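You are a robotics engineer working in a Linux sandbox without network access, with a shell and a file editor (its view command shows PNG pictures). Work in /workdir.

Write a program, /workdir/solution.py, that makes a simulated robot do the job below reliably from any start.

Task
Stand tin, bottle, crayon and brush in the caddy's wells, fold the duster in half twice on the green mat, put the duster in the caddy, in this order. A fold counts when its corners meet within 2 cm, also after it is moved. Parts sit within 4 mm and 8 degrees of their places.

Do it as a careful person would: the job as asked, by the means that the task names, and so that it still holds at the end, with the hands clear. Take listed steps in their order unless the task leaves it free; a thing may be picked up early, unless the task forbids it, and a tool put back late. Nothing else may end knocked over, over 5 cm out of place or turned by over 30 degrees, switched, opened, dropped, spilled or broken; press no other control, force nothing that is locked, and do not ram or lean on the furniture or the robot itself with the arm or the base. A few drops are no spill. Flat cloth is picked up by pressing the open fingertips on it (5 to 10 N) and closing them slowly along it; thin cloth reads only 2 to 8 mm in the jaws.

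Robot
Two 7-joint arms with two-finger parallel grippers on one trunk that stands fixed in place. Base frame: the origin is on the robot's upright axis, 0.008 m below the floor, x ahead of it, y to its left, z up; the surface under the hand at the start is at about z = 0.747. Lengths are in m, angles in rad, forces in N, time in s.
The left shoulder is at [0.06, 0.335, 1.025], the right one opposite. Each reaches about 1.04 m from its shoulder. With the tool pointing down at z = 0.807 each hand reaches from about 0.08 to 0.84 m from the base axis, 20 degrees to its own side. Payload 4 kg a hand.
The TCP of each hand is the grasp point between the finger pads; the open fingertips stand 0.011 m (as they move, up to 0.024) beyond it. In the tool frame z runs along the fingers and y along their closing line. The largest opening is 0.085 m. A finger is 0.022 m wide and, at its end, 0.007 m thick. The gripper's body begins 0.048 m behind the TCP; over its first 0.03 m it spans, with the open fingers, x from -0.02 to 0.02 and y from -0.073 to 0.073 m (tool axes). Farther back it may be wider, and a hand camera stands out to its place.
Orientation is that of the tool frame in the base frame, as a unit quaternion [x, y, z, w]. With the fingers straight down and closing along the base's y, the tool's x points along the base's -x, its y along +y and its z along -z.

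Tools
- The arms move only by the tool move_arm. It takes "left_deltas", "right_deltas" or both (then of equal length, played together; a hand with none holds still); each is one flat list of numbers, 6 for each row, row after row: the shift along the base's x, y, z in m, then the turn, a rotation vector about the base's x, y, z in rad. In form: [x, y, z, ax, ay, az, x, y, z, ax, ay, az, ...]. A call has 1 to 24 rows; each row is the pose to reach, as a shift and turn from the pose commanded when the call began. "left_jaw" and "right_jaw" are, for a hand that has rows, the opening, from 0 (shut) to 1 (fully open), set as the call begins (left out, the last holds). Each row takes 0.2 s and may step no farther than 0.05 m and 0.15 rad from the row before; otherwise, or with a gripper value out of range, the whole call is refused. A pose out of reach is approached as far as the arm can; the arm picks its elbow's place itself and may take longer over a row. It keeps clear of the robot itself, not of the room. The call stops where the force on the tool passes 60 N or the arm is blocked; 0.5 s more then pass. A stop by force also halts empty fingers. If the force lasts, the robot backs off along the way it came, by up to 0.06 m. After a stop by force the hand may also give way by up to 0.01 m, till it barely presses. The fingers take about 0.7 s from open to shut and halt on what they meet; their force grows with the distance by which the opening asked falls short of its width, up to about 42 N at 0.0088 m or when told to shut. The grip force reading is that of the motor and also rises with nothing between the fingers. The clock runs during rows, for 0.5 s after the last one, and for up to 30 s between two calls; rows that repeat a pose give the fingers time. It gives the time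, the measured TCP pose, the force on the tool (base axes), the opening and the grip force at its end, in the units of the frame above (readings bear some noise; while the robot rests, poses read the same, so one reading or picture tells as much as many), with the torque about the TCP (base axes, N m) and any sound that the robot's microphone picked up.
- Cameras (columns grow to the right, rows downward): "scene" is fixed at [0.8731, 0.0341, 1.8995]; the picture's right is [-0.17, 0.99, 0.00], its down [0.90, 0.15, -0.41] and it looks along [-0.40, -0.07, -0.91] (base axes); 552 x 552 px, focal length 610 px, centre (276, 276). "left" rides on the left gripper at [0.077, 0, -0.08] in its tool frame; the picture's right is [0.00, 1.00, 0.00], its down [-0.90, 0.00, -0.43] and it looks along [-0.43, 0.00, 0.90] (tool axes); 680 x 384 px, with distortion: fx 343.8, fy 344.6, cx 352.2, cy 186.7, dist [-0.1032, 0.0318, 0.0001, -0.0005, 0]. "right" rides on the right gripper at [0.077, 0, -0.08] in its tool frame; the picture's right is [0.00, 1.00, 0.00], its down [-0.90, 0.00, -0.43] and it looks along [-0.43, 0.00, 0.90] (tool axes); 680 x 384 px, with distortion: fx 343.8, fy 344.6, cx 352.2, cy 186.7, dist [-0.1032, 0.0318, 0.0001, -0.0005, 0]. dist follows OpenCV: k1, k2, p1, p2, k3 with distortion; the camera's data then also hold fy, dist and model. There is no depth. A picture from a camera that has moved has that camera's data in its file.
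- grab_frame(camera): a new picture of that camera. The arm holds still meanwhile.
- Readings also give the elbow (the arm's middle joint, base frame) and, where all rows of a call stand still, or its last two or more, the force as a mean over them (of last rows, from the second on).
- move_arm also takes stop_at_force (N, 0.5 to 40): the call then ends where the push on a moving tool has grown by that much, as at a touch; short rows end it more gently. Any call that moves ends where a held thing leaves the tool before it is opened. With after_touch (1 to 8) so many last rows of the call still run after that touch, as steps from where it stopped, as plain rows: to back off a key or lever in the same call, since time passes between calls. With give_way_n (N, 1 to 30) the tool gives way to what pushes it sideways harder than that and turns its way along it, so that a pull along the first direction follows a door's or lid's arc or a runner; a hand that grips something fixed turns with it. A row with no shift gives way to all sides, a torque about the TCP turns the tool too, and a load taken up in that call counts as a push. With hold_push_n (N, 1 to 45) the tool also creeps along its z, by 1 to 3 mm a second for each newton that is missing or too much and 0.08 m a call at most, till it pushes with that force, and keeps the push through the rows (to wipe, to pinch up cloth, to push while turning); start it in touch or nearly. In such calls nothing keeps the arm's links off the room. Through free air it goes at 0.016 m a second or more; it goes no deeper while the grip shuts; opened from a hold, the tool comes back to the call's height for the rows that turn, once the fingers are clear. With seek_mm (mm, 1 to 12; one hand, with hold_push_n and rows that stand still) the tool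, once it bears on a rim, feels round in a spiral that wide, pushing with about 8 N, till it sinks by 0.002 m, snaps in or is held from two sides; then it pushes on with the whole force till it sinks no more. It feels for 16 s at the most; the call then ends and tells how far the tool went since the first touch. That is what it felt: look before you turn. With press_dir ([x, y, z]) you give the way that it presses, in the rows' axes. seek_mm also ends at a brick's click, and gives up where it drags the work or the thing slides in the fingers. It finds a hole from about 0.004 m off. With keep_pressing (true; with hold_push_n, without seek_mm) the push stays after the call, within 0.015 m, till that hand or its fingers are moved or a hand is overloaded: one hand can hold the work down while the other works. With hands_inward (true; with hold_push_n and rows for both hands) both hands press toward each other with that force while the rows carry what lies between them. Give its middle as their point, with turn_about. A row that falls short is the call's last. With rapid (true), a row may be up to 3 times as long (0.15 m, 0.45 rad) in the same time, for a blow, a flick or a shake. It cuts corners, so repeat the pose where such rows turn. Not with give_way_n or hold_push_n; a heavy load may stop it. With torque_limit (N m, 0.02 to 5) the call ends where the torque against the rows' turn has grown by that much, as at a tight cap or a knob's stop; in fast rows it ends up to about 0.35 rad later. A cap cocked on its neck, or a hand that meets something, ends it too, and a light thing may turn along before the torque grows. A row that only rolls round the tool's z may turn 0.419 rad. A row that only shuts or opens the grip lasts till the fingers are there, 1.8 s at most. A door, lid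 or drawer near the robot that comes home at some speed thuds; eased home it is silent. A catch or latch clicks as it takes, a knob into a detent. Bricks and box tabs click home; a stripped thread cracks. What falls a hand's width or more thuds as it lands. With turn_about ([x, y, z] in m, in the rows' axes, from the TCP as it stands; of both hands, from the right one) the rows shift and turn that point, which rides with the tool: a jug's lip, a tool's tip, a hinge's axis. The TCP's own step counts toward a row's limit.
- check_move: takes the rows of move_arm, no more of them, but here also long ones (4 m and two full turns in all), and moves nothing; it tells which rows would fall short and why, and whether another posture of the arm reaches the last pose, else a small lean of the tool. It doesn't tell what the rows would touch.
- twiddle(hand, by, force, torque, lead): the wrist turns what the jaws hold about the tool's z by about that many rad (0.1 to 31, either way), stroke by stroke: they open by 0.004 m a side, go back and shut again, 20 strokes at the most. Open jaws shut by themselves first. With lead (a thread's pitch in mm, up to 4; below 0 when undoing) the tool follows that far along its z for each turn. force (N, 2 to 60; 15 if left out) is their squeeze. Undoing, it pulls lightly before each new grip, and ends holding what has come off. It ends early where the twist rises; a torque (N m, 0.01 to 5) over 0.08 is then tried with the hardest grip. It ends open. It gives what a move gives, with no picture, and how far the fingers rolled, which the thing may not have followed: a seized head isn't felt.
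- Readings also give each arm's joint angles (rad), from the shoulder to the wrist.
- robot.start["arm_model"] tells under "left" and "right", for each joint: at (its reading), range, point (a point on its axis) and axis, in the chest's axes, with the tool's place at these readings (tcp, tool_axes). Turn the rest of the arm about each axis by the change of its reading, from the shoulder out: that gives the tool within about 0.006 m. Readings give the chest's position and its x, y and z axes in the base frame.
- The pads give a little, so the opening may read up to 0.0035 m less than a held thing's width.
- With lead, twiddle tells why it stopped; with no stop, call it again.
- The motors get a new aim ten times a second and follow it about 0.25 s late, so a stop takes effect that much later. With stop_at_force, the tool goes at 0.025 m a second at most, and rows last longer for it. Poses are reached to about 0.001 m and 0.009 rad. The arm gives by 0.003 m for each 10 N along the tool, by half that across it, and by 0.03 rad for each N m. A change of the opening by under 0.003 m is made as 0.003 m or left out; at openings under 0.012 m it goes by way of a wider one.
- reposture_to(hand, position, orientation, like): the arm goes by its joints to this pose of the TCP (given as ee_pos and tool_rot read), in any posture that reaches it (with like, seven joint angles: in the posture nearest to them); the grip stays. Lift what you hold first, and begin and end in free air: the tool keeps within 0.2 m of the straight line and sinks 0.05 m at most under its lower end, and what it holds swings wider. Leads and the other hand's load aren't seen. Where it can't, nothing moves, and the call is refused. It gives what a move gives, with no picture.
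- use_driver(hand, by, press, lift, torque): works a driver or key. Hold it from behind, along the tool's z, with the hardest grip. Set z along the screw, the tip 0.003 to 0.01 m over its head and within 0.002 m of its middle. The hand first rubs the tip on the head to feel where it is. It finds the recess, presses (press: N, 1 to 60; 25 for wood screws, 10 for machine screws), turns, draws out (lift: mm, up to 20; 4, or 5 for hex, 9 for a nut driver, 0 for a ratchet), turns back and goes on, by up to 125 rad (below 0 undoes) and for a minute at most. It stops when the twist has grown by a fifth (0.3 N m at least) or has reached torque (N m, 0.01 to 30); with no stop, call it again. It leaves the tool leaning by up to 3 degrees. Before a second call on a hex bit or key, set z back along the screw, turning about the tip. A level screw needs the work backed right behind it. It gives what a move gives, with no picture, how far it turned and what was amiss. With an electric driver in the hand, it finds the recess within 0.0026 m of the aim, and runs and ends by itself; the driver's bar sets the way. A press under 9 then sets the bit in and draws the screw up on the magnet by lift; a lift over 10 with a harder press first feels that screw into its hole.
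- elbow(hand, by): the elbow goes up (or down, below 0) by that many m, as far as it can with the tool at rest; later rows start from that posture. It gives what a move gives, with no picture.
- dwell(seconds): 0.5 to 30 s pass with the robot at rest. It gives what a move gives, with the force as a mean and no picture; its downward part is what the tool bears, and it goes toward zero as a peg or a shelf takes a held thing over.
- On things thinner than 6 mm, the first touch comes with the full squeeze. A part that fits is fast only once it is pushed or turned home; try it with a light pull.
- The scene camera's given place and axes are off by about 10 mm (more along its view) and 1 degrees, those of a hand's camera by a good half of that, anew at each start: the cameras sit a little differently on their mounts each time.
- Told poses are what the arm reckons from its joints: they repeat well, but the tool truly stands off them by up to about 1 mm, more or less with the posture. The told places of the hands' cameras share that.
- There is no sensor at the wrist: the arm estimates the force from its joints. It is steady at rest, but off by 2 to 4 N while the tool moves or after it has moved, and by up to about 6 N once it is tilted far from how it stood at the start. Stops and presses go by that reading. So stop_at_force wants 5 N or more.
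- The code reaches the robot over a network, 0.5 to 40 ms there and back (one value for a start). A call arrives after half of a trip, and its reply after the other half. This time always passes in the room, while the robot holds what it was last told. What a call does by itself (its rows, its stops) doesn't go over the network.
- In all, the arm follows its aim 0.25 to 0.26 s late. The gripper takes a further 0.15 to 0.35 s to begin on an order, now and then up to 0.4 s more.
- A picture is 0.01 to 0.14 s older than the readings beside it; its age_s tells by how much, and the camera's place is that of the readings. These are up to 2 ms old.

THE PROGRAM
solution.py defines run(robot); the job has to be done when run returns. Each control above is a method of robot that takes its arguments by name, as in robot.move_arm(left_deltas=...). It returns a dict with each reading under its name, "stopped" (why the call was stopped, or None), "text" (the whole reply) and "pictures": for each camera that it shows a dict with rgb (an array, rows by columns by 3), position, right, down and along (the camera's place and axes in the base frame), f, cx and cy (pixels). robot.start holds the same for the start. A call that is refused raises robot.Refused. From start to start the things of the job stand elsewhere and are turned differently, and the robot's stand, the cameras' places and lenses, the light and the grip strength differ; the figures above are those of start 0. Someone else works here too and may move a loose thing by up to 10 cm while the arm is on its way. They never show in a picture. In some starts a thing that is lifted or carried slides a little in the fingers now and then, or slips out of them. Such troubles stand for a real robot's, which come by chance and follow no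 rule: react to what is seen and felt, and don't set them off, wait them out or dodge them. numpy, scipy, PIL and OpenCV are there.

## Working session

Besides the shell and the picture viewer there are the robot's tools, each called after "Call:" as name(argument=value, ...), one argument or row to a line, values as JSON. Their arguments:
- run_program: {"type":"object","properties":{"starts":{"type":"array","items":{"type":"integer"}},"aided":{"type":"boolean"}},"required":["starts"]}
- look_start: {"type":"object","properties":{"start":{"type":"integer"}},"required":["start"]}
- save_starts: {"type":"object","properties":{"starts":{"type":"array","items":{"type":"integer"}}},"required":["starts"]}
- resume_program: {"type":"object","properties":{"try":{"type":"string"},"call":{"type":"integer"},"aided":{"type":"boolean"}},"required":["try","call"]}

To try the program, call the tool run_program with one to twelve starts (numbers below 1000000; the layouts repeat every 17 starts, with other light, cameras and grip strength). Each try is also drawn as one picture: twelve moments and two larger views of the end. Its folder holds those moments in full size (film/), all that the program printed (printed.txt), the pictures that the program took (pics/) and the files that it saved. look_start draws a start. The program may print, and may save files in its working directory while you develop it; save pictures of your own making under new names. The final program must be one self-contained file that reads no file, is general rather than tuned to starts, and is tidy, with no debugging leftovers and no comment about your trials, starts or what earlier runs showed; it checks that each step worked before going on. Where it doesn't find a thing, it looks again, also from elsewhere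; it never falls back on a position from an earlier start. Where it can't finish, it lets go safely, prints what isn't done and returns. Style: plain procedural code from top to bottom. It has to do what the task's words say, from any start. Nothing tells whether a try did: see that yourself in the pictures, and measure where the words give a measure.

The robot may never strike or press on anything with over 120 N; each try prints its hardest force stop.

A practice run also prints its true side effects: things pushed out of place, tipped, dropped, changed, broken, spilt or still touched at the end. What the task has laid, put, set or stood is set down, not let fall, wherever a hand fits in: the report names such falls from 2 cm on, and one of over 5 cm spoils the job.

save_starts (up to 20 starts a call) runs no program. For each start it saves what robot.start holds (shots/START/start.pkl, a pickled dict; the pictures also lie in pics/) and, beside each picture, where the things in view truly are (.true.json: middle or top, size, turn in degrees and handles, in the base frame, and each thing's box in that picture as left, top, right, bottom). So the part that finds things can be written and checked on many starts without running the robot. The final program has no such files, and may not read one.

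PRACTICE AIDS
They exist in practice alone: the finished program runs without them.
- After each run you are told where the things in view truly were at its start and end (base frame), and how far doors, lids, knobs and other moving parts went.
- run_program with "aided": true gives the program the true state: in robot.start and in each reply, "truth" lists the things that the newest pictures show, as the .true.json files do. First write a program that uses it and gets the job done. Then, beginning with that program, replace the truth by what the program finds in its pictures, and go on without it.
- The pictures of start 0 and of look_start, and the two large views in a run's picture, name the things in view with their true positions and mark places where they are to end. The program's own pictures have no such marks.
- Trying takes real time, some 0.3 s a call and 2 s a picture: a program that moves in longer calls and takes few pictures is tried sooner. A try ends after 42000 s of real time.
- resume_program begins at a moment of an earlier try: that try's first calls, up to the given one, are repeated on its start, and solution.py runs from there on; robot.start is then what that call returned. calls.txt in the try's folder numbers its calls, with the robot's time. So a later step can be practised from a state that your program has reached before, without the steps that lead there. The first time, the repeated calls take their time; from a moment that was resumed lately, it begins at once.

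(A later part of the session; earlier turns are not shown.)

```bash
cd /workdir && cat dev/g_air.py dev/g_spread.py dev/off2.py dev/s.py dev/sub.py dev/mk.sh
```

```text
# ---------------------------------------------------------------- shaking the duster out

def hem_ridges(sight):
    """Places just inside the outline, each with the bearing that leads inward; first those likeliest to be on a bare hem, a little way from a corner."""
    line, choices = sight["line"], []
    shades = [cv2.GaussianBlur(contrast_image(view), (0, 0), 1.0) for view in sight["views"]]
    for i in range(0, len(line), 4):
        middle, along, stray = fit_line(np.take(line, i + np.arange(-13, 14), axis=0, mode="wrap"))
        inward = np.cross(UP, along)
        patch = middle + np.array([a * along + b * inward for a in np.arange(-0.026, 0.027, 0.003) for b in np.arange(0.006, 0.03, 0.003)])
        uneven = np.mean([np.linalg.norm(sample(shade, project(view, patch)).std(0)) for view, shade in zip(sight["views"], shades)])
        nearness = max((np.sqrt(corner["rating"]) * np.interp(np.linalg.norm(middle - corner["tip"]), [0.04, 0.07, 0.11, 0.14], [0, 1, 1, 0])
                        for corner in sight["corners"] if max(unit(middle - corner["tip"]) @ side for side in corner["sides"]) > 0.97), default=0.0)
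        choices.append(((0.1 + nearness) / np.sqrt(1 + (stray / 0.001) ** 2 + (uneven / 4) ** 2), middle + 0.017 * inward, bearing(-inward)))
    return [choice[1:] for choice in sorted(choices, key=lambda choice: -choice[0])]


def side_pose(point, around, distance, dip=0.0):
    """The pose from which the right hand's camera, beneath the hand, looks across at the point from this far and this far around."""
    axes = tool_axes(0.3 * around - np.pi / 2, dip - LEVEL)
    return point - distance * heading(np.pi / 2 + around) + (0.2 * dip - 0.06) * UP - axes @ [0.077, 0, -0.08], axes


def hanging_cloth(view):
    """1 where the duster shows in a picture taken across the room, whose grey walls give the white balance."""
    if "hanging" not in view:
        rgb = cv2.GaussianBlur(view["rgb"].astype(np.float32) / 255, (0, 0), 0.7)
        _, sat, value = cv2.split(cv2.cvtColor(rgb, cv2.COLOR_RGB2HSV))
        grey = np.median(np.vstack([rgb[(sat < 0.3) & (value > 0.2) & (value < 0.9)], np.ones((1, 3), np.float32)]), 0)
        hue, sat, _ = cv2.split(cv2.cvtColor(rgb / grey, cv2.COLOR_RGB2HSV))
        view["hanging"] = (hue + 8 * sat > 43.5) & (hue < 70) & (sat > 0.2)
    return view["hanging"]


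def lowest_point(views, centre, half, step):
    """The lowest point of the hanging duster within this box, as all these pictures agree on it; or None."""
    grid = centre + np.stack(np.meshgrid(*[np.arange(-each, each + step / 2, step) for each in half], indexing="ij"), -1)
    solid = np.all([sample(hanging_cloth(view), project(view, grid)) > 0.1 for view in views], 0)
    points = grid[solid & largest_patch(ndimage.binary_dilation(solid))]
    if len(points) < 50 or points[:, 2].min() < grid[..., 2].min() + step:
        return None
    return points[points[:, 2] < points[:, 2].min() + 0.003].mean(0)


def corner_width(view, middle):
    """How broad the lowest corner of the duster that hangs about this point looks from the side."""
    tip = lowest_point([view], middle, (0.15, 0, 0.16), 0.003)
    show('scan', tip)  # DBG
    if tip is None:
        return np.inf
    return 0.001 * sample(hanging_cloth(view), project(view, tip + 0.025 * UP + np.outer(np.arange(-0.05, 0.05, 0.001), [1, 0, 0]))).sum()


def take_lowest_corner(place):
    """Turn the duster that hangs from the left hand over this place till its lowest corner is edge on, and close the right hand on that.

    Tells whether it holds it."""
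    def turn_to(yaw, wait):
        return carry_cloth(["left"], [(place, HANG, yaw - wrist_yaw("left"), 0.0)], wait=wait)

    middle, axes, widths = at_height(place, 0.32), tool_axes(-np.pi / 2, -LEVEL), {}
    reposture("right", *side_pose(middle, 0.0, 0.34), like=[0.0, 0.6, 0.0, 1.7, -1.4, 1.5, -0.6])
    for yaw in HANGING_YAWS:
        if not turn_to(yaw, 2):
            return False
        widths[yaw] = corner_width(look("right"), middle)
    print('   widths', np.round(list(widths.values()), 3))  # DBG
    for yaw in sorted(widths, key=widths.get)[:3]:
        if not (go("right", *side_pose(middle, 0.0, 0.34), JAW) and turn_to(yaw, 6)):
            return False
        views = [look("right")]
        tip = lowest_point(views, middle, (0.15, 0, 0.16), 0.003)
        show('far', tip)  # DBG
        if tip is None:
            return False
        for around, dip in ((0.55, 0.25), (0.0, 0.6), (-0.55, 0.25)):
            go("right", *side_pose(tip, around, 0.25, dip), wait=2)
            views.append(look("right"))
        for short in (0.07, 0.0):
            tip = lowest_point(views + ([] if short else [look("right")]), tip, (0.09, 0.11, 0.07), 0.002)
            if tip is None or not go("right", *holding_at(tip + (0.015 - short / 3) * UP + (0.035 - short) * axes[:, 2], axes), speed=0.12, wait=2):
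                return False
        look("right"); show('in jaws', tip)  # DBG
        set_jaw("right", 0.03, wait=3)
        look("right"); show('half', tip)  # DBG
        set_jaw("right", 0.0)
        print('ACT', 'c' if holds_cloth("right") else 'o', opening("right"))  # DBG
        if holds_cloth("right"):
            return True
    return False


def holding_at(point, axes):
    """The tool pose that has the shut fingertips at this point."""
    return point - tip_reach(0) * axes[:, 2], axes


def hand_over(top):
    """Raise the right hand's corner to this point, the duster's other end coming down, and let that go.

    The right hand ends pointing so far down that one hem hangs straight from its fingertips. Tells whether it held."""
    upper, lower = fingertips("left"), fingertips("right")
    scale = min(np.linalg.norm(upper - lower) / 0.285, 1.0)
    aside, bow = top + scale * np.array([-0.05, 0.2, -0.16]), scale * np.array([-0.06, 0.08, 0])
    if not move(speed=0.16, wait=1,
                left=[holding_at((upper + aside) / 2 + bow, tool_axes(-0.5, 0.7)), holding_at(aside, tool_axes(-1.0, 0.7))],
                right=[holding_at((lower + top) / 2, turn([LEVEL, 0, 0]) @ tool_axes(0.0)), holding_at(top, tool_axes(np.pi / 2, STOOP))]):
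        return False
    set_jaw("left", JAW)
    shift("left", [0.02, 0.05, 0.06])
    return holds_cloth("right")


def run_down_hem():
    """Put the left hand's fingers loosely round the hem under the right hand's corner, slide them down to the next corner and close them.

    Tells whether both hands hold."""
    def oc(tag):  # DBG
        look("left"); show(tag, None); c = tr('duster', 'own_corners'); p, a = tool_pose("left")  # DBG
        if np.ndim(c): print('      C', mm((c[np.argmax(c[:, 2])] - fingertips("right")) @ tool_pose("right")[1]), 'BD', mm((c[np.argsort(c[:, 2])[1:3]] - fingertips("left")) @ a).tolist())  # DBG
    corner, hem = fingertips("right") + np.array([[0.015, 0, -0.033], [-0.011, 0, -0.005]]) @ tool_pose("right")[1].T
    entry, axes = hem + [0, -0.019, -0.018], tool_axes(-np.pi / 2, LEVEL)
    if not go("left", *holding_at(entry + [0, 0.11, 0], axes), 0.04, wait=3):
        return False
    if not go("left", *holding_at(entry, axes), speed=0.08, wait=1):
        return False
    oc('round')  # DBG
    set_jaw("left", 0.007)
    for point in (entry - 0.05 * UP, corner + [0, 0.045, 0.035 - SIDE]):
        if not any(go("left", *holding_at(point, axes), 0.007, speed=0.07) for _ in range(3)):
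            return False
    set_jaw("left", 0.0)
    oc('shut')  # DBG
    return all(map(holds_cloth, HANDS))


def lay_by_hem():
    """Swing the hem that the hands hold from upright to level, lay the duster out away from the robot, and let go.

    The left hand holds some way inside the hem, so it keeps lower in the air and farther back on the mat."""
    work, ahead = S["work"], heading(S["work"][2])
    chord, start = fingertips("left") - fingertips("right"), (fingertips("left") + fingertips("right")) / 2
    steps = [(start + part * (placed(work, [-0.12, 0, 0.42]) - start), part, UP) for part in np.linspace(0, 1, 7)[1:]]
    drops = [(placed(work, [0.135 - back, 0, height]), 1.0, outside) for back, height, outside in (
        (0.35, 0.33, UP), (0.33, 0.29, UP), (0.24, 0.22, UP), (0.02, 0.03, ahead), (0.0, 0.012, ahead))]
    for marks in (steps, drops):
        paths = {hand: [] for hand in HANDS}
        for middle, part, outside in marks:
            level = np.cross(UP, ahead) - 0.17 * outside
            half = np.linalg.norm(chord) / 2 * unit(np.sin(part * np.pi / 2) * level + np.cos(part * np.pi / 2) * unit(chord))
            lean = STOOP * np.cross(heading(np.pi / 2 - part * np.pi / 4), UP)
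            for hand, axes in (("left", tool_axes(part * work[2] - np.pi / 2, LEVEL * (1 - part))),
                               ("right", turn(lean) @ tool_axes(np.pi / 2 + part * (work[2] - 0.75 * np.pi)))):
                point = middle - SENSE[hand] * half
                paths[hand].append(reaching_pose(hand, point, point[2] - S["table"] - 0.006, axes) if part > 0.6 else holding_at(point, axes))
        if not (move(speed=0.1, wait=2, **paths) and all(map(holds_cloth, HANDS))):
            return
    release(["left"], 0.05 * ahead)


def shake_out(spot, ridge):
    """Hang the duster from this place, take its lowest corner and the next one, and lay it out by the hem between them."""
    place = at_height([0.56, max(S["work"][1] - 0.05, 0.1)], 0)
    park("right")
    if (take_cloth({"left": (spot, ridge)}, 0.0, either_way=False) and hang_up(["left"], HANGING_YAWS[0] - wrist_yaw("left"), place, HANG)
            and take_lowest_corner(place) and hand_over(place + [-0.08, 0, 0.51]) and run_down_hem()):
        print('ACT h')  # DBG
        lay_by_hem()


# ---------------------------------------------------------------- spreading the duster

def corner_toward(sight, out):
    """The corner at which the outline reaches farthest along `out`, or None where it ends blunt."""
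    farthest = (sight["line"] @ out).max(initial=-1)
    pointed = [corner for corner in sight["corners"] if corner["pointed"] and corner["tip"] @ out > farthest - 0.008 and corner["inward"] @ out < -0.85]
    return max(pointed, key=lambda corner: corner["rating"], default=None)


def fetch_duster(sight):
    """Lift the duster by any place at which the fingers have room, and lay it on the workplace."""
    spots = level_grid(sight["line"].mean(0), 0.2, 0.015, 0).reshape(-1, 3)
    border = sight["line"][:, :2].astype(np.float32)
    inside = np.array([cv2.pointPolygonTest(border, (float(x), float(y)), True) for x, y, _ in spots])
    for spot in spots[np.argsort(-inside)[:np.sum(inside > 0.012)]]:
        for hand in sorted(HANDS, key=lambda each: np.linalg.norm(spot - SHOULDER[each])):
            for ridge in bearing(spot - SHOULDER[hand]) + np.array([0, 0.8, -0.8]):
                if ground(spot) < CADDY_TOP and pinch_axes(hand, spot, ridge) is not None:
                    print('   fetch', hand)  # DBG
                    park(other_hand(hand))
                    if take_cloth({hand: (spot, ridge)}, 0.0):
                        direction = heading(S["work"][2] + 0.8)
                        lay_out([hand], 0.0, at_height(S["work"], 0) + 0.19 * direction, direction, 0.24, over=0.18)
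                    return


def lay_anew(sight, choice):
    """Shake the duster out, lifting it by one of the best places at its edge; where the left hand finds none, fetch it first."""
    ridges = [(spot, ridge) for spot, ridge in hem_ridges(sight) if abs(wrap(ridge - bearing(spot - SHOULDER["left"]) + 0.25)) < 2.6
              and not ground(spot) and pinch_axes("left", spot, ridge, either_way=False) is not None]
    if len(ridges) > 5:
        shake_out(*ridges[2 * choice])
    else:
        fetch_duster(sight)
    put_down()


def put_down():
    """Lay down what the hands still hold of the duster, let go, and draw the fingers out of it.

    An empty hand close by comes down with the other, as the duster may be caught on it."""
    holding = [hand for hand in HANDS if holds_cloth(hand)]
    held = fingertips(holding[-1]) if holding else at_height(S["work"], 0)
    hands = [hand for hand in HANDS if np.linalg.norm((fingertips(hand) - held)[:2]) < 0.32]
    if held[2] > S["table"] + 0.11 or ground(held):
        move(wait=3, jaws={other_hand(holding[-1]): 0.03}, **standing(HANDS))
        way = 0.13 if local(S["work"], held)[0] < 0.06 else -0.13
        marks = [(held, np.clip(held[2] - S["table"], 0.3, 0.45)), (placed(S["work"], [-way, 0, 0]), 0.3), (placed(S["work"], [way, 0, 0]), 0.012)]
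        move(speed=0.15, **{hand: [reaching_pose(hand, spot - SENSE[hand] * (len(hands) - 1) * np.array([0, 0.11, 0]), height, tool_axes(-0.8 * SENSE[hand]))
                                   for spot, height in marks] for hand in hands})
    elif held[2] > S["table"] + 0.02:
        move(speed=0.08, **{hand: [reaching_pose(hand, fingertips(hand), 0.01, tool_pose(hand)[1])] for hand in holding})
    unpinch(HANDS)


def diagonals(sight):
    """The four directions in which the corners of a nearly open duster should point, anticlockwise."""
    angle = np.radians(cv2.minAreaRect((1000 * sight["line"][:, :2]).astype(np.float32))[2])
    return [heading(angle + np.pi / 4 + quarter * np.pi / 2) for quarter in range(4)]


def dog_ear(sight, out):
    """For the corner of the nearly open duster that should point along `out`: where it is folded, how deep, and the way it unfolds."""
    line = sight["line"]
    line = line[np.linalg.norm(line - line[np.argmax(line @ out)], axis=1) < 0.12]
    frame = [0, 0, bearing(out) - np.pi / 4]
    square = placed(frame, local(frame, line).max(0))
    gaps = np.linalg.norm(line - square, axis=1)
    near = line[gaps < gaps.min() + 0.004].mean(0)
    return near, gaps.min(), unit((square - near) * [1, 1, 0] + 0.01 * out)


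def pull_flat(ways):
    """Draw two opposite corners apart, each from a start to an end."""
    ways = dict(zip(hands_for(ways[0][0], ways[1][0]), ways))
    travel_both({hand: touch_pose(hand, ways[hand][0], 0.12) for hand in HANDS}, 0.0)
    drag(ways)


def spread_duster(centre, anew):
    """Get the duster to lie open and flat on the mat; with `anew` it is laid out at least once. Gives its corners, anticlockwise."""
    pulls, misses = 0, 0
    rim = placed(S["caddy"], outline(*CADDY_HALF, 0, 0, 0.01)[0])
    for round_ in range(ROUNDS):
        if S["now"]["time"] > S.get('limit', 1e9): break  # DBG
        sight = see_duster(centre)
        centre, outs, share = sight["line"].mean(0), diagonals(sight), sight["area"] / SIDE ** 2
        corners = [corner_toward(sight, out) for out in outs]
        ears = [dog_ear(sight, out) for out in outs]
        tips = np.array([corner["tip"] if corner else near + depth * out for corner, (near, depth, out) in zip(corners, ears)])
        folded = [0.0 if corner else ear[1] for corner, ear in zip(corners, ears)]
        sides = np.linalg.norm(tips - np.roll(tips, 1, 0), axis=1)
        spans = np.linalg.norm(tips[:2] - tips[2:], axis=1)
        lenience = 0.002 * min(misses, 6)
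        free = sight["clear"].all() and np.linalg.norm(sight["line"][:, None] - rim, axis=-1).min() > 0.03
        nearly = free and not anew and share > 0.82 and max(folded) < 0.012 + lenience
        print('ROUND', round_, S["now"]["time"], 'area %.2f' % share, ''.join(str(int(bool(c))) for c in corners), 'h', mm([end_height(sight["views"], ear[0], out) for ear, out in zip(ears, outs)]), 'depth', mm([e[1] for e in ears]), mm(sides), mm(spans), free, kinks() if share > .8 else '')  # DBG
        if nearly and share > 0.96 - 4 * lenience and sides.min() > SIDE - 0.008 - lenience and np.ptp(spans) < 0.008 + lenience:
            return tips
        if nearly and pulls < 2:
            ways = [(tip - (0.021 + depth) * out, tips.mean(0) + (SIDE / np.sqrt(2) - 0.019 - depth) * out)
                    for tip, depth, out in zip(tips, folded, outs)]
            for first in np.argsort(spans):
                pull_flat(ways[first::2])
            pulls, misses = pulls + 1, misses + pulls
        else:
            lay_anew(sight, round_ % 3)
            centre, anew, pulls, misses = at_height(S["work"], 0), False, 0, misses + (share > 0.88)
    raise RuntimeError("the duster would not lie flat")
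import pickle,cv2,numpy as np,glob,re,sys
np.set_printoptions(suppress=True,linewidth=200,precision=4)
src=''.join(open(f).read() for f in sorted(glob.glob('/workdir/dev/[a-h]_*.py')))
exec('\n'.join(l for l in src.split('\n') if not l.endswith('# DBG')))
def load(R):
    return pickle.load(open(glob.glob('/workdir/runs/%s*/pics.pkl'%R)[0],'rb'))
def use(p): S.update(p['S']); return p
import sys,glob,re
for R in sorted(glob.glob('/workdir/runs/%s*'%sys.argv[1])):
    o=[];v=''
    for l in open(R+'/log.txt'):
        if ' V {' in l: v=l.split('V ')[1].strip()
        elif 'CLOTH' in l: o=[]
        elif 'ROUND' in l: o.append(' '+re.search(r'area (\S+)',l).group(1).replace('0.','').replace('1.0','10'))
        elif 'by hem' in l: o.append('O' if 'over' in l else 'H')
        elif 'kite' in l: m=re.search(r'kite \[\[ *(\d+)',l); o.append('K'+(m.group(1)[:2] if m else '-'))
        elif 'fetch' in l: o.append('F')
        elif 'ACT' in l: o.append(l.split('ACT')[1].split()[0])
        elif 'pinched' in l and ', 0.0)' in l: o.append('x')
        elif 'left the tool' in l: o.append('!')
        elif '!stop' in l and o: o.append('#')
        elif '!short' in l and o and o[-1]!='~': o.append('~')
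        elif 'FOLD1' in l or 'FOLD2' in l or 'STOWED' in l: o.append('\n       %s:%s %s'%(l.split()[0],l.split()[1],(re.findall(r'\[[^]]*\]',l)[0]+str(re.findall(r'gaps \[[^]]*\]',l)))))
        elif 'REDO' in l: o.append(' REDO\n     ')
        elif 'CYCLE' in l: o.append(' <%d>\n   '%l.count('True'))
        elif 'Stopped' in l or 'Error' in l: o.append(' '+l.strip()[:50])
    print(R[14:],v,''.join(o))
def sub(f,a,b):
    f='/workdir/dev/'+f;s=open(f).read(); assert s.count(a)==1,(f,a[:60],s.count(a)); open(f,'w').write(s.replace(a,b))
def redef(f,name,b):
    import re
    f='/workdir/dev/'+f;s=open(f).read();m=re.search(r'^def %s\(.*?(?=\n\n\n|\n*\Z)'%name,s,re.S|re.M);assert m,name
    t=s[:m.start()]+b.strip('\n')+s[m.end():] if b else s[:m.start()]+s[m.end():].lstrip('\n')
    open(f,'w').write(t)
#!/bin/bash
cd /workdir; rm -rf dev/count; mkdir dev/count; cat dev/[a-h]_*.py dev/x_dbg.py ${1:-dev/z_run.py} > solution.py; python3 -m py_compile solution.py; python3 dev/chk.py; date
```

```bash
cd /workdir && cat dev/d_stand.py
```

```text
# ---------------------------------------------------------------- getting to know the bench

def look_from(hand, target, distance, aside=0.0, lean=0.0):
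    """A picture of the target, with the camera turned `aside` from the arm's own direction."""
    travel(hand, *viewpoint(hand, target, distance, bearing(target - SHOULDER[hand]) + aside, lean), JAW)
    return look(hand)


def survey(hand, round_=0):
    """Pictures from high up that together show the mat; each round looks from other places."""
    park(other_hand(hand))
    places = placed(S["mat"], [[-0.14 + 0.07 * (round_ % 2), y, 0] for y in (0.15, -0.12)])
    return [look_from(hand, place, 0.46, S["mat"][2] - bearing(place - SHOULDER[hand]) + 0.4 * round_, 0.3) for place in places]


def locate_caddy(views):
    """Find the caddy in these pictures or in new ones, and then in one from right above it."""
    for round_ in range(3):
        rough = rough_caddy(views)
        for _ in range(2):
            if rough is not None:
                view = look_from("right", at_height(rough, CADDY_TOP), 0.38, 0.5 * round_, 0.3)
                frame = find_caddy(view)
                if frame is not None:
                    S["caddy"] = frame
                    return view
                rough = rough_caddy([view])
        views = survey("right", round_)
    raise RuntimeError("the caddy was not found")


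def feel_table():
    """The mat's height from a light touch on the tray's floor, or None."""
    park("left")
    spot = placed(S["caddy"], TRAY + (TRAY_FLOOR + tip_reach(0) + 0.012) * UP)
    spot -= 0.05 * heading(bearing(spot - SHOULDER["right"]))
    travel("right", spot, reaching("right", spot + 0.1 * UP, tool_axes(0.0)), 0.0)
    touched = not shift("right", -0.024 * UP, speed=0.012, stop_at_force=6)
    height = tool_pose("right")[0][2] - tip_reach(0) + 0.0005 - TRAY_FLOOR
    return height if touched and abs(height - S["table"]) < 0.008 else None


def learn_bench():
    """Find mat, caddy and things, and work out how the cameras sit on the hands."""
    move(jaws={hand: JAW for hand in HANDS}, wait=2,
         **{hand: [(np.array([0.56, -0.23 * SENSE[hand], 1.16]), tool_axes(0, 0.45))] for hand in HANDS})
    overview = [look(hand) for hand in HANDS]
    S["mat"] = find_mat(overview)
    if S["mat"] is None:
        S["mat"] = find_mat(overview + [look("scene")])
    if S["mat"] is None:
        raise RuntimeError("the green mat was not found")
    for round_ in range(3):
        park("left")
        views = [locate_caddy(overview)]
        views += [look_from("right", placed(S["caddy"], [0, y, CADDY_TOP]), 0.25, aside + 0.2 * round_)
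                  for y, aside in ((0.09, -1.6), (-0.03, -0.2), (0.09, 1.1), (0.05, 2.3))]
        park("right")
        views += [look_from("left", at_height(S["caddy"], CADDY_TOP), 0.33, aside + 0.2 * round_) for aside in (1.3, 0, -1.6)]
        frame = calibrate(views, S["caddy"])
        if frame is not None:
            break
        S["mount"] = {camera: np.zeros(6) for camera in S["mount"]}
        S["table"] = TABLE_GUESS
    else:
        raise RuntimeError("the cameras could not be checked against the caddy")
    S["caddy"] = frame
    print('cal0', S["caddy"].round(4), round(S["table"], 4))  # DBG
    frame = calibrate(views, frame, feel_table())
    S["caddy"] = S["caddy"] if frame is None else frame
    S["mat"] = find_mat(overview)
    print('cal', S["caddy"].round(4), round(S["table"], 4), S["mat"].round(3), tr('caddy'))  # DBG
    views = overview + survey("right")
    for name, thing in THINGS.items():
        S["poses"][name] = next(iter(likely_places(views[1:], thing, False)), None)
    note_duster(views)


def note_duster(views):
    """Remember where the duster lies, so that the fingers keep off it."""
    grid = level_grid(S["mat"], 0.55, 0.004, 0.008)
    on_mat = (np.abs(local(S["mat"], grid)[..., :2]) < MAT_HALF).all(-1)
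    patch = largest_patch(ndimage.binary_opening((colour_map(views, "yellow", grid)[0] > 0.7) & on_mat, np.ones((2, 2))))
    heights = np.minimum(ndimage.distance_transform_edt(patch) * 0.006, 0.05)
    S["heap"] = (grid + heights[..., None] * UP)[::2, ::2][patch[::2, ::2]]


# ---------------------------------------------------------------- standing the things in their wells

def well_place(name, height):
    return placed(S["caddy"], [THINGS[name]["well"], WELL_ROW, height])


def obstacles(name):
    """Points on the other things, the caddy and the duster."""
    points = [body(THINGS[other], pose) for other, pose in S["poses"].items() if other != name and pose is not None]
    caddy = [outline(*CADDY_HALF, 0, z, 0.008)[0] for z in (0.01, CADDY_TOP - 0.002)]
    caddy += [[[x, y, CADDY_TOP - 0.002] for x in np.linspace(-0.11, 0.11, 23) for y in (0.078, 0.1, 0.125)]]
    return np.vstack(points + [placed(S["caddy"], np.vstack(caddy)), S["heap"]])


def clearance(place, axes, width, points):
    """How far the gripper and its camera stay from these points."""
    tip, inner = tip_reach(width), width / 2
    own = (points - place) @ axes
    own[:, 1] = np.abs(own[:, 1])
    boxes = np.array([[[-0.011, inner - 0.008, tip - 0.016], [0.011, inner + 0.010, tip]],
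                      [[-0.012, inner - 0.008, tip - 0.036], [0.012, inner + 0.018, tip - 0.016]],
                      [[-0.02, 0.0, -0.08], [0.02, max(inner + 0.034, 0.062), tip - 0.05]],
                      [[-0.02, inner, tip - 0.05], [0.02, inner + 0.034, tip - 0.036]],
                      [[-0.047, 0.0, -0.3], [0.047, 0.064, -0.07]],
                      [[0.04, 0.0, -0.18], [0.11, 0.04, -0.068]]])[:, :, None]
    return np.linalg.norm(np.maximum(np.maximum(boxes[:, 0] - own, own - boxes[:, 1]), 0), axis=-1).min()


def grips(thing, pose, lean):
    """The tool poses with this lean that hold the thing by two opposite sides, as (place, axes, width)."""
    top, radius = thing["profile"][-1][0], max(row[1] for row in thing["profile"])
    upright = abs(pose[1][2, 2]) > 0.7
    if any(thing["core"]):
        yaws = bearing(pose[1][:, 0]) + np.pi / 2 * np.array([0, 1, 2, 3] if upright else [1, 3])
    else:
        yaws = np.arange(24) * np.pi / 12 if upright else bearing(pose[1][:, 2]) + np.array([0, np.pi])
    for yaw in yaws:
        axes = tool_axes(yaw, lean)
        width = 2 * (radius + np.abs(axes[:, 1] @ pose[1])[:2] @ thing["core"])
        dip = 0.011 * abs(np.sin(lean))
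        if top > 0.04:
            spot, beyond = pose[0] + 0.039 * pose[1][:, 2], 0.010
        else:
            spot, beyond = pose[0] + (0.0205 + dip * upright) * pose[1][:, 2], 0.0045
        lowest = body(thing, pose)[:, 2].min() + 0.0015
        spot[2] += max(0, lowest - (spot[2] - beyond * np.cos(lean) - dip))
        yield spot + (beyond - tip_reach(width)) * axes[:, 2], axes, width


def merit(hand, place, axes, width, points):
    """How good a tool pose is for taking or leaving a thing; below 0 it can't be used."""
    if not (in_reach(hand, place, axes) and in_reach(hand, place + 0.09 * UP, axes)):
        return -1.0
    room = min(clearance(place - back * axes[:, 2], axes, width, points) for back in (0, 0.02, 0.05))
    twist = abs(arm_angles(hand, place, axes)[3])
    return 1 + min(room, 0.012) / 0.004 - 0.03 * twist ** 2 - 0.6 * (twist > 2.4)


def plan_carry(hand, name, pose, goal, tips=(0.0,), yaws=np.arange(24) * np.pi / 12):
    """The best way to take the thing and leave its lowest middle at the goal, tipped by one of `tips`.

    Gives (merit, tool pose that takes it, width, tool pose that leaves it), or None."""
    thing, points, best = THINGS[name], obstacles(name), None
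    for tip in tips:
        for lean in ((0, 0.15, 0.3, 0.45, 0.6) if tip == 0 else (-0.4, -0.55)):
            for place, axes, width in grips(thing, pose, lean):
                taking = merit(hand, place, axes, width + 0.02, points) - abs(lean)
                tipped = turn(tip * axes[:, 1])
                if taking < 0 or best and taking + 4 < best[0] or tip and (tipped @ pose[1])[2, 2] < pose[1][2, 2] + 0.9:
                    continue
                for yaw in yaws:
                    spin = turn([0, 0, yaw - bearing((tipped @ pose[1])[:, 0])]) @ tipped
                    hanging = (body(thing, pose) - place) @ spin.T
                    end = goal - np.r_[(spin @ (middle_of(thing, pose) - place))[:2], hanging[:, 2].min()]
                    leaving = merit(hand, end, spin @ axes, width + 0.012, points[points[:, 2] > goal[2] + 0.014])
                    if leaving > 0 and (best is None or taking + leaving > best[0]):
                        best = (taking + leaving, (place, axes), width, (end, spin @ axes))
    return best


def free_places(name, near):
    """Places on the mat in both hands' reach with room round them, the nearest first."""
    places = level_grid([0.48, 0.0], 0.2, 0.04, 0).reshape(-1, 3)
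    places = places[(np.abs(local(S["mat"], places)[:, :2]) < MAT_HALF - 0.06).all(1) & (ground(places) == 0)]
    room = np.linalg.norm((places[:, None] - obstacles(name))[..., :2], axis=-1).min(1)
    return places[np.argsort(0.1 * np.linalg.norm(places - near, axis=1) - np.minimum(room, 0.10))]


def plan_step(name, pose):
    """The next carry that brings the thing nearer to standing in its well, as (hand, plan, whether it ends in the well)."""
    thing = THINGS[name]
    if pose[1][2, 2] > 0.7:
        yaws = S["caddy"][2] + np.pi / 2 + (np.array([0, np.pi]) if any(thing["core"]) else np.arange(24) * np.pi / 12)
        for hand in HANDS[::-1]:
            plan = plan_carry(hand, name, pose, well_place(name, WELL_FLOOR), yaws=yaws)
            if plan:
                return hand, plan, True
    goals = free_places(name, pose[0])[:2]
    for tip in (np.pi / 2, 0.0):
        yaws = np.arange(24) * np.pi / 12 if tip else np.arange(-2, 3) * 0.25 - np.pi / 2
        plans = [(hand, plan_carry(hand, name, pose, goal, (tip,), yaws), False) for hand in HANDS for goal in goals]
        if any(each[1] for each in plans):
            return max((each for each in plans if each[1]), key=lambda each: each[1][0])
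    raise RuntimeError(f"the {name} is out of reach")


def look_at_thing(name, near, aside=-1.1):
    """A close picture of this place; the tin is seen more from the side, as its two ends look alike."""
    hand = "right" if np.linalg.norm((near - SHOULDER["right"])[:2]) < 0.85 else "left"
    park(other_hand(hand))
    past = 0.06 * (name == "tin") * heading(bearing(near - SHOULDER[hand]) + aside)
    return look_from(hand, at_height(near + past, 0.03), 0.22, aside)


def locate_thing(name):
    """The thing's pose from a close look; where it is not as last seen, search the whole mat for it."""
    thing, last = THINGS[name], S["poses"][name]
    if last is not None:
        view = look_at_thing(name, middle_of(thing, last))
        pose = spot_thing(view, thing, middle_of(thing, last))
        if pose:
            return pose
    for round_ in range(3):
        views = survey(HANDS[round_ != 1], round_)
        note_duster(views)
        for fallen in (False, True):
            for guess in likely_places(views, thing, fallen):
                near = middle_of(thing, guess)
                view = look_at_thing(name, near, (-1.1, 1.1, 0.0)[round_])
                pose = spot_thing(view, thing, near)
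                if pose:
                    return pose
    raise RuntimeError(f"the {name} was not found")


def take_thing(hand, name, grip, width):
    """Close the fingers on the thing, unless it is no longer where it was seen."""
    thing, (place, axes) = THINGS[name], grip
    clear = body(thing, S["poses"][name])[:, 2].max() + 0.04 - place[2]
    if not travel(hand, place - clear / -axes[2, 2] * axes[:, 2], axes, width + 0.02):
        return False
    for final in (False, True):
        rating, pose = rate_thing(look(hand), thing, S["poses"][name])
        off = pose[0] - S["poses"][name][0]
        print('   take', round(rating, 2), (off * 1000).round(1), (1000 * (middle_of(thing, pose) - tr(name, 'centre'))).round(1))  # DBG
        if rating < 0.15 or np.linalg.norm(off) > 0.005:
            return False
        S["poses"][name], place = pose, place + off
        if not final and not go(hand, place, axes, speed=0.025, stop_at_force=10, wait=1):
            return False
    set_jaw(hand, width - 0.007)
    return abs(opening(hand) - width) < 0.004


def in_hand(hand, held):
    """The pose of a thing that lies at `held` in the tool's frame."""
    place, axes = tool_pose(hand)
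    return place + axes @ held[0], axes @ held[1]


def in_tool(hand, pose):
    place, axes = tool_pose(hand)
    return (pose[0] - place) @ axes, axes.T @ pose[1]


def seen_in_hand(view, hand, thing, held):
    """Where the thing shows in the fingers, which let it slide down and turn a little between them; None if it doesn't."""
    (foot, axes), across = in_hand(hand, held), tool_pose(hand)[1][:, 1]
    level = unit(np.cross(UP, across))
    frame = np.column_stack([level, across, np.cross(level, across)])
    pivot, fits = tool_pose(hand)[0], []
    for swing in (0.0, -0.15, 0.15, -0.3, 0.3, -0.45, 0.45, -0.6, 0.6):
        for slide in (0.0, -0.004, 0.004, 0.008, 0.012, 0.016, 0.02, 0.024):
            guess = pivot + turn(swing * across) @ (foot + slide * frame[:, 2] - pivot), turn(swing * across) @ axes
            pose, share = fit_thing(view, thing, guess, np.array([0.0005 + abs(swing) / 200, 0.0003, 0.002, 0.004, 0.02 + abs(swing) / 10, 0.015]),
                                    frame, (6, 3, 2.5))
            fits.append((share - 2 * abs(slide) - 0.2 * abs(swing) - 0.5 * np.linalg.norm(pose[1][:, 2] - guess[1][:, 2]), pose))
            if share > 0.92:
                break
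        if not swing and max(fit[0] for fit in fits) > 0.7:
            break
    share, pose = max(fits, key=lambda fit: fit[0])
    print('   in hand', round(share, 2), len(fits), (1000 * (in_tool(hand, pose)[0] - held[0])).round(1), np.degrees(Rotation.from_matrix(in_tool(hand, pose)[1] @ held[1].T).as_rotvec()).round(1))  # DBG
    return in_tool(hand, pose) if share > 0.5 else None


def lower_thing(hand, held, height):
    """Lower the held thing till it bears, and give the height of its foot then."""
    shift(hand, (S["table"] + height - 0.004 - in_hand(hand, held)[0][2]) * UP, speed=0.012, stop_at_force=6)
    return in_hand(hand, held)[0][2] - S["table"]


def insert_thing(hand, name, held, width, first_sight):
    """Line the held thing up with its well and lower it in. Tells whether it went down to the well's floor."""
    thing = THINGS[name]
    for attempt in range(4):
        view = look(hand)
        frame, share = fit_caddy(view, S["caddy"], 8)
        print('   caddy', round(share, 2), (1000 * (frame - S["caddy"])).round(1))  # DBG
        sight = seen_in_hand(view, hand, thing, held)
        if share < 0.4 or abs(opening(hand) - width) > 0.004:
            return False
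        S["caddy"] = frame
        if sight and (first_sight is None or np.linalg.norm(body(thing, sight) - body(thing, first_sight), axis=1).max() > 0.0012):
            held = first_sight = sight
        foot, axes = in_hand(hand, held)
        print('   held err', (1000 * (middle_of(thing, (foot, axes)) - tr(name, 'centre'))).round(1), 'tilt', np.degrees(np.arccos(min(1, axes[2, 2]))).round(1), tr(name, 'tilt'))  # DBG
        spin = turn(np.cross(axes[:, 2], UP))
        if any(thing["core"]):
            spin = turn([0, 0, wrap(frame[2] + np.pi / 2 - bearing((spin @ axes)[:, 0]), np.pi)]) @ spin
        axes = spin @ tool_pose(hand)[1]
        settle(hand, well_place(name, CADDY_TOP + 0.003) - axes @ held[0], axes)
        height = lower_thing(hand, held, WELL_FLOOR)
        print('   lowered', round(height, 4))  # DBG
        if height > CADDY_TOP + 0.002:
            foot, axes = in_hand(hand, held)
            held, height = in_tool(hand, (at_height(foot, CADDY_TOP), axes)), CADDY_TOP
        elif height > WELL_FLOOR + 0.005 and attempt > 0:
            shift(hand, 0.0, wait=5, hold_push_n=6, seek_mm=3 + attempt, press_dir=[0, 0, -1])
            height = in_hand(hand, held)[0][2] - S["table"]
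            say('   seek %.4f' % height, hand)  # DBG
        if height < WELL_FLOOR + 0.005:
            return True
        shift(hand, (CADDY_TOP + 0.006 - height) * UP, speed=0.05, wait=1)
    return False


def passing_height(thing, held, width, mark, points):
    """The least height of the TCP at which the hand and the held thing pass over these points at a waymark."""
    place, axes = pose_at(mark)
    camera = [[0.11, y, -0.068] for y in (-0.04, 0.04)]
    hull = np.vstack([body(thing, held), camera] + finger_parts(width)) @ axes.T
    gaps = np.linalg.norm((points - place)[:, :2], axis=1)[:, None] - np.linalg.norm(hull[:, :2], axis=1)
    return 0.021 + (points[:, 2:] - hull[:, 2])[gaps < 0.018].max(initial=S["table"] - hull[:, 2].min())


def carry_thing(hand, name, held, end, above):
    """Carry the held thing to `above` over the tool pose `end`, by a low way that bends round what is tall."""
    points = obstacles(name)
    first, last = waymarks(hand, [end])
    parts = np.linspace(0, 1, 3 + int(max(np.linalg.norm((last - first)[:3]) / 0.016, np.linalg.norm((last - first)[3:]) / 0.1)))
    side = np.r_[heading(bearing(last - first) + np.pi / 2), np.zeros(4)]
    ways = [first + np.outer(parts, last - first) + np.outer(np.sin(np.pi * parts), bow * side) for bow in (0, -0.05, 0.05, -0.1, 0.1)]
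    costs = []
    for way in ways:
        needed = np.array([passing_height(THINGS[name], held, opening(hand), mark, points) for mark in way])
        needed[[0, -1]] = np.maximum(needed[[0, -1]], [first[2] + 0.01, last[2] + above])
        way[:, 2] = (needed - 0.6 * np.linalg.norm(way[:, None, :2] - way[:, :2], axis=-1)).max(1)
        length = np.linalg.norm(np.diff(way[:, :3], axis=0), axis=1).sum()
        usable = (np.abs(local(S["mat"], way[:, :3])[:, :2]) < MAT_HALF - 0.04).all() and all(in_reach(hand, *pose_at(mark)) for mark in way)
        costs.append(length * (way[:, 2].mean() - min(first[2], last[2])) + (not usable) * (1 + (way is not ways[0])))
    way = ways[np.argmin(costs)]
    return move(speed=0.12, wait=1, **{hand: [pose_at(mark) for mark in way]})


def let_go(hand, width):
    """Open the fingers a little and draw them back."""
    set_jaw(hand, width + 0.012, wait=3)
    shift(hand, -0.055 * tool_pose(hand)[1][:, 2] + 0.01 * UP, speed=0.1)


def check_caddy(target, aside=-0.6):
    """A close picture of this place on the caddy (in its own frame), which is looked for anew if it has moved."""
    park("left")
    for _ in range(3):
        view = look_from("right", placed(S["caddy"], target), 0.26, aside)
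        frame, share = fit_caddy(view, S["caddy"], 14)
        if share > 0.55:
            S["caddy"] = frame
            return view
        locate_caddy([view])
    raise RuntimeError("the caddy was lost from sight")


def is_seated(view, name):
    """Whether the picture shows the thing standing on the floor of its well."""
    thing = dict(THINGS[name], sunk=CADDY_TOP - WELL_FLOOR)
    home = (well_place(name, WELL_FLOOR), turn([0, 0, S["caddy"][2] + np.pi / 2]))
    pose, share = fit_thing(view, thing, home, np.array([0.001, 0.001, 0.0003, 0.01, 0.01, 0.02]), reaches=(4, 2.5, 2.5))
    score = likeness(view, thing, pose[0][None], pose[1])[0][0]
    top = pose[0] + (shape(thing)[0][-1][0] * [0.6, 0.6, 1]) @ pose[1].T
    coloured = sample(colours(view)[thing["profile"][-1][2]], project(view, top)).mean()
    print('   seated?', name, round(share, 2), round(score, 2), round(coloured, 2), (1000 * (pose[0] - home[0])).round(1), tr(name))  # DBG
    seated = share > 0.6 and score > 0.07 and coloured > 0.4 and np.linalg.norm(pose[0] - home[0]) < 0.0045 and pose[1][2, 2] > np.cos(0.14)
    if seated:
        S["poses"][name] = pose
    return seated


def stands_in_well(name):
    return any(is_seated(check_caddy([THINGS[name]["well"] / 2, WELL_ROW - 0.02, CADDY_TOP], aside), name) for aside in (-0.6, 0.8))


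def stand_thing(name):
    """Stand one thing in its well; one that has fallen is first stood up on the mat."""
    thing = THINGS[name]
    for _ in range(10):
        pose = S["poses"][name] = locate_thing(name)
        hand, (_, grip, width, end), to_well = plan_step(name, pose)
        print(name, S["now"]["time"], hand, to_well, 'merit', round(_, 2), 'lean', np.linalg.norm(split_turn(grip[1])[1]).round(2), 'yaws', round(split_turn(grip[1])[0], 2), round(split_turn(end[1])[0], 2))  # DBG
        park(other_hand(hand))
        if not take_thing(hand, name, grip, width):
            let_go(hand, width + 0.008)
            continue
        grip, held = tool_pose(hand), in_tool(hand, S["poses"][name])
        squared = turn(np.cross(held[1][:, 2], unit(held[1][:, 2] * [1, 0, 1]))) @ held[1]
        held = (middle_of(thing, held) * [1, 0, 1] - middle_of(thing, (0, squared)), squared)
        sight = seen_in_hand(look(hand), hand, thing, held)
        arrived = carry_thing(hand, name, held, end, CADDY_TOP - WELL_FLOOR + 0.021)
        done = arrived and to_well and insert_thing(hand, name, held, width, sight)
        if not done and opening(hand) > width - 0.005:
            if to_well or not arrived:
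                spare = free_places(name, grip[0])[0] - np.r_[middle_of(thing, pose)[:2], body(thing, pose)[:, 2].min()]
                end = (grip[0] + spare, grip[1])
                carry_thing(hand, name, held, end, 0.015)
            go(hand, end[0] + 0.02 * UP, end[1], speed=0.08)
            shift(hand, -0.026 * UP, speed=0.012, stop_at_force=6)
        S["poses"][name] = in_hand(hand, held)
        let_go(hand, width)
        if to_well and stands_in_well(name):
            return
    raise RuntimeError(f"the {name} would not go into its well")
```

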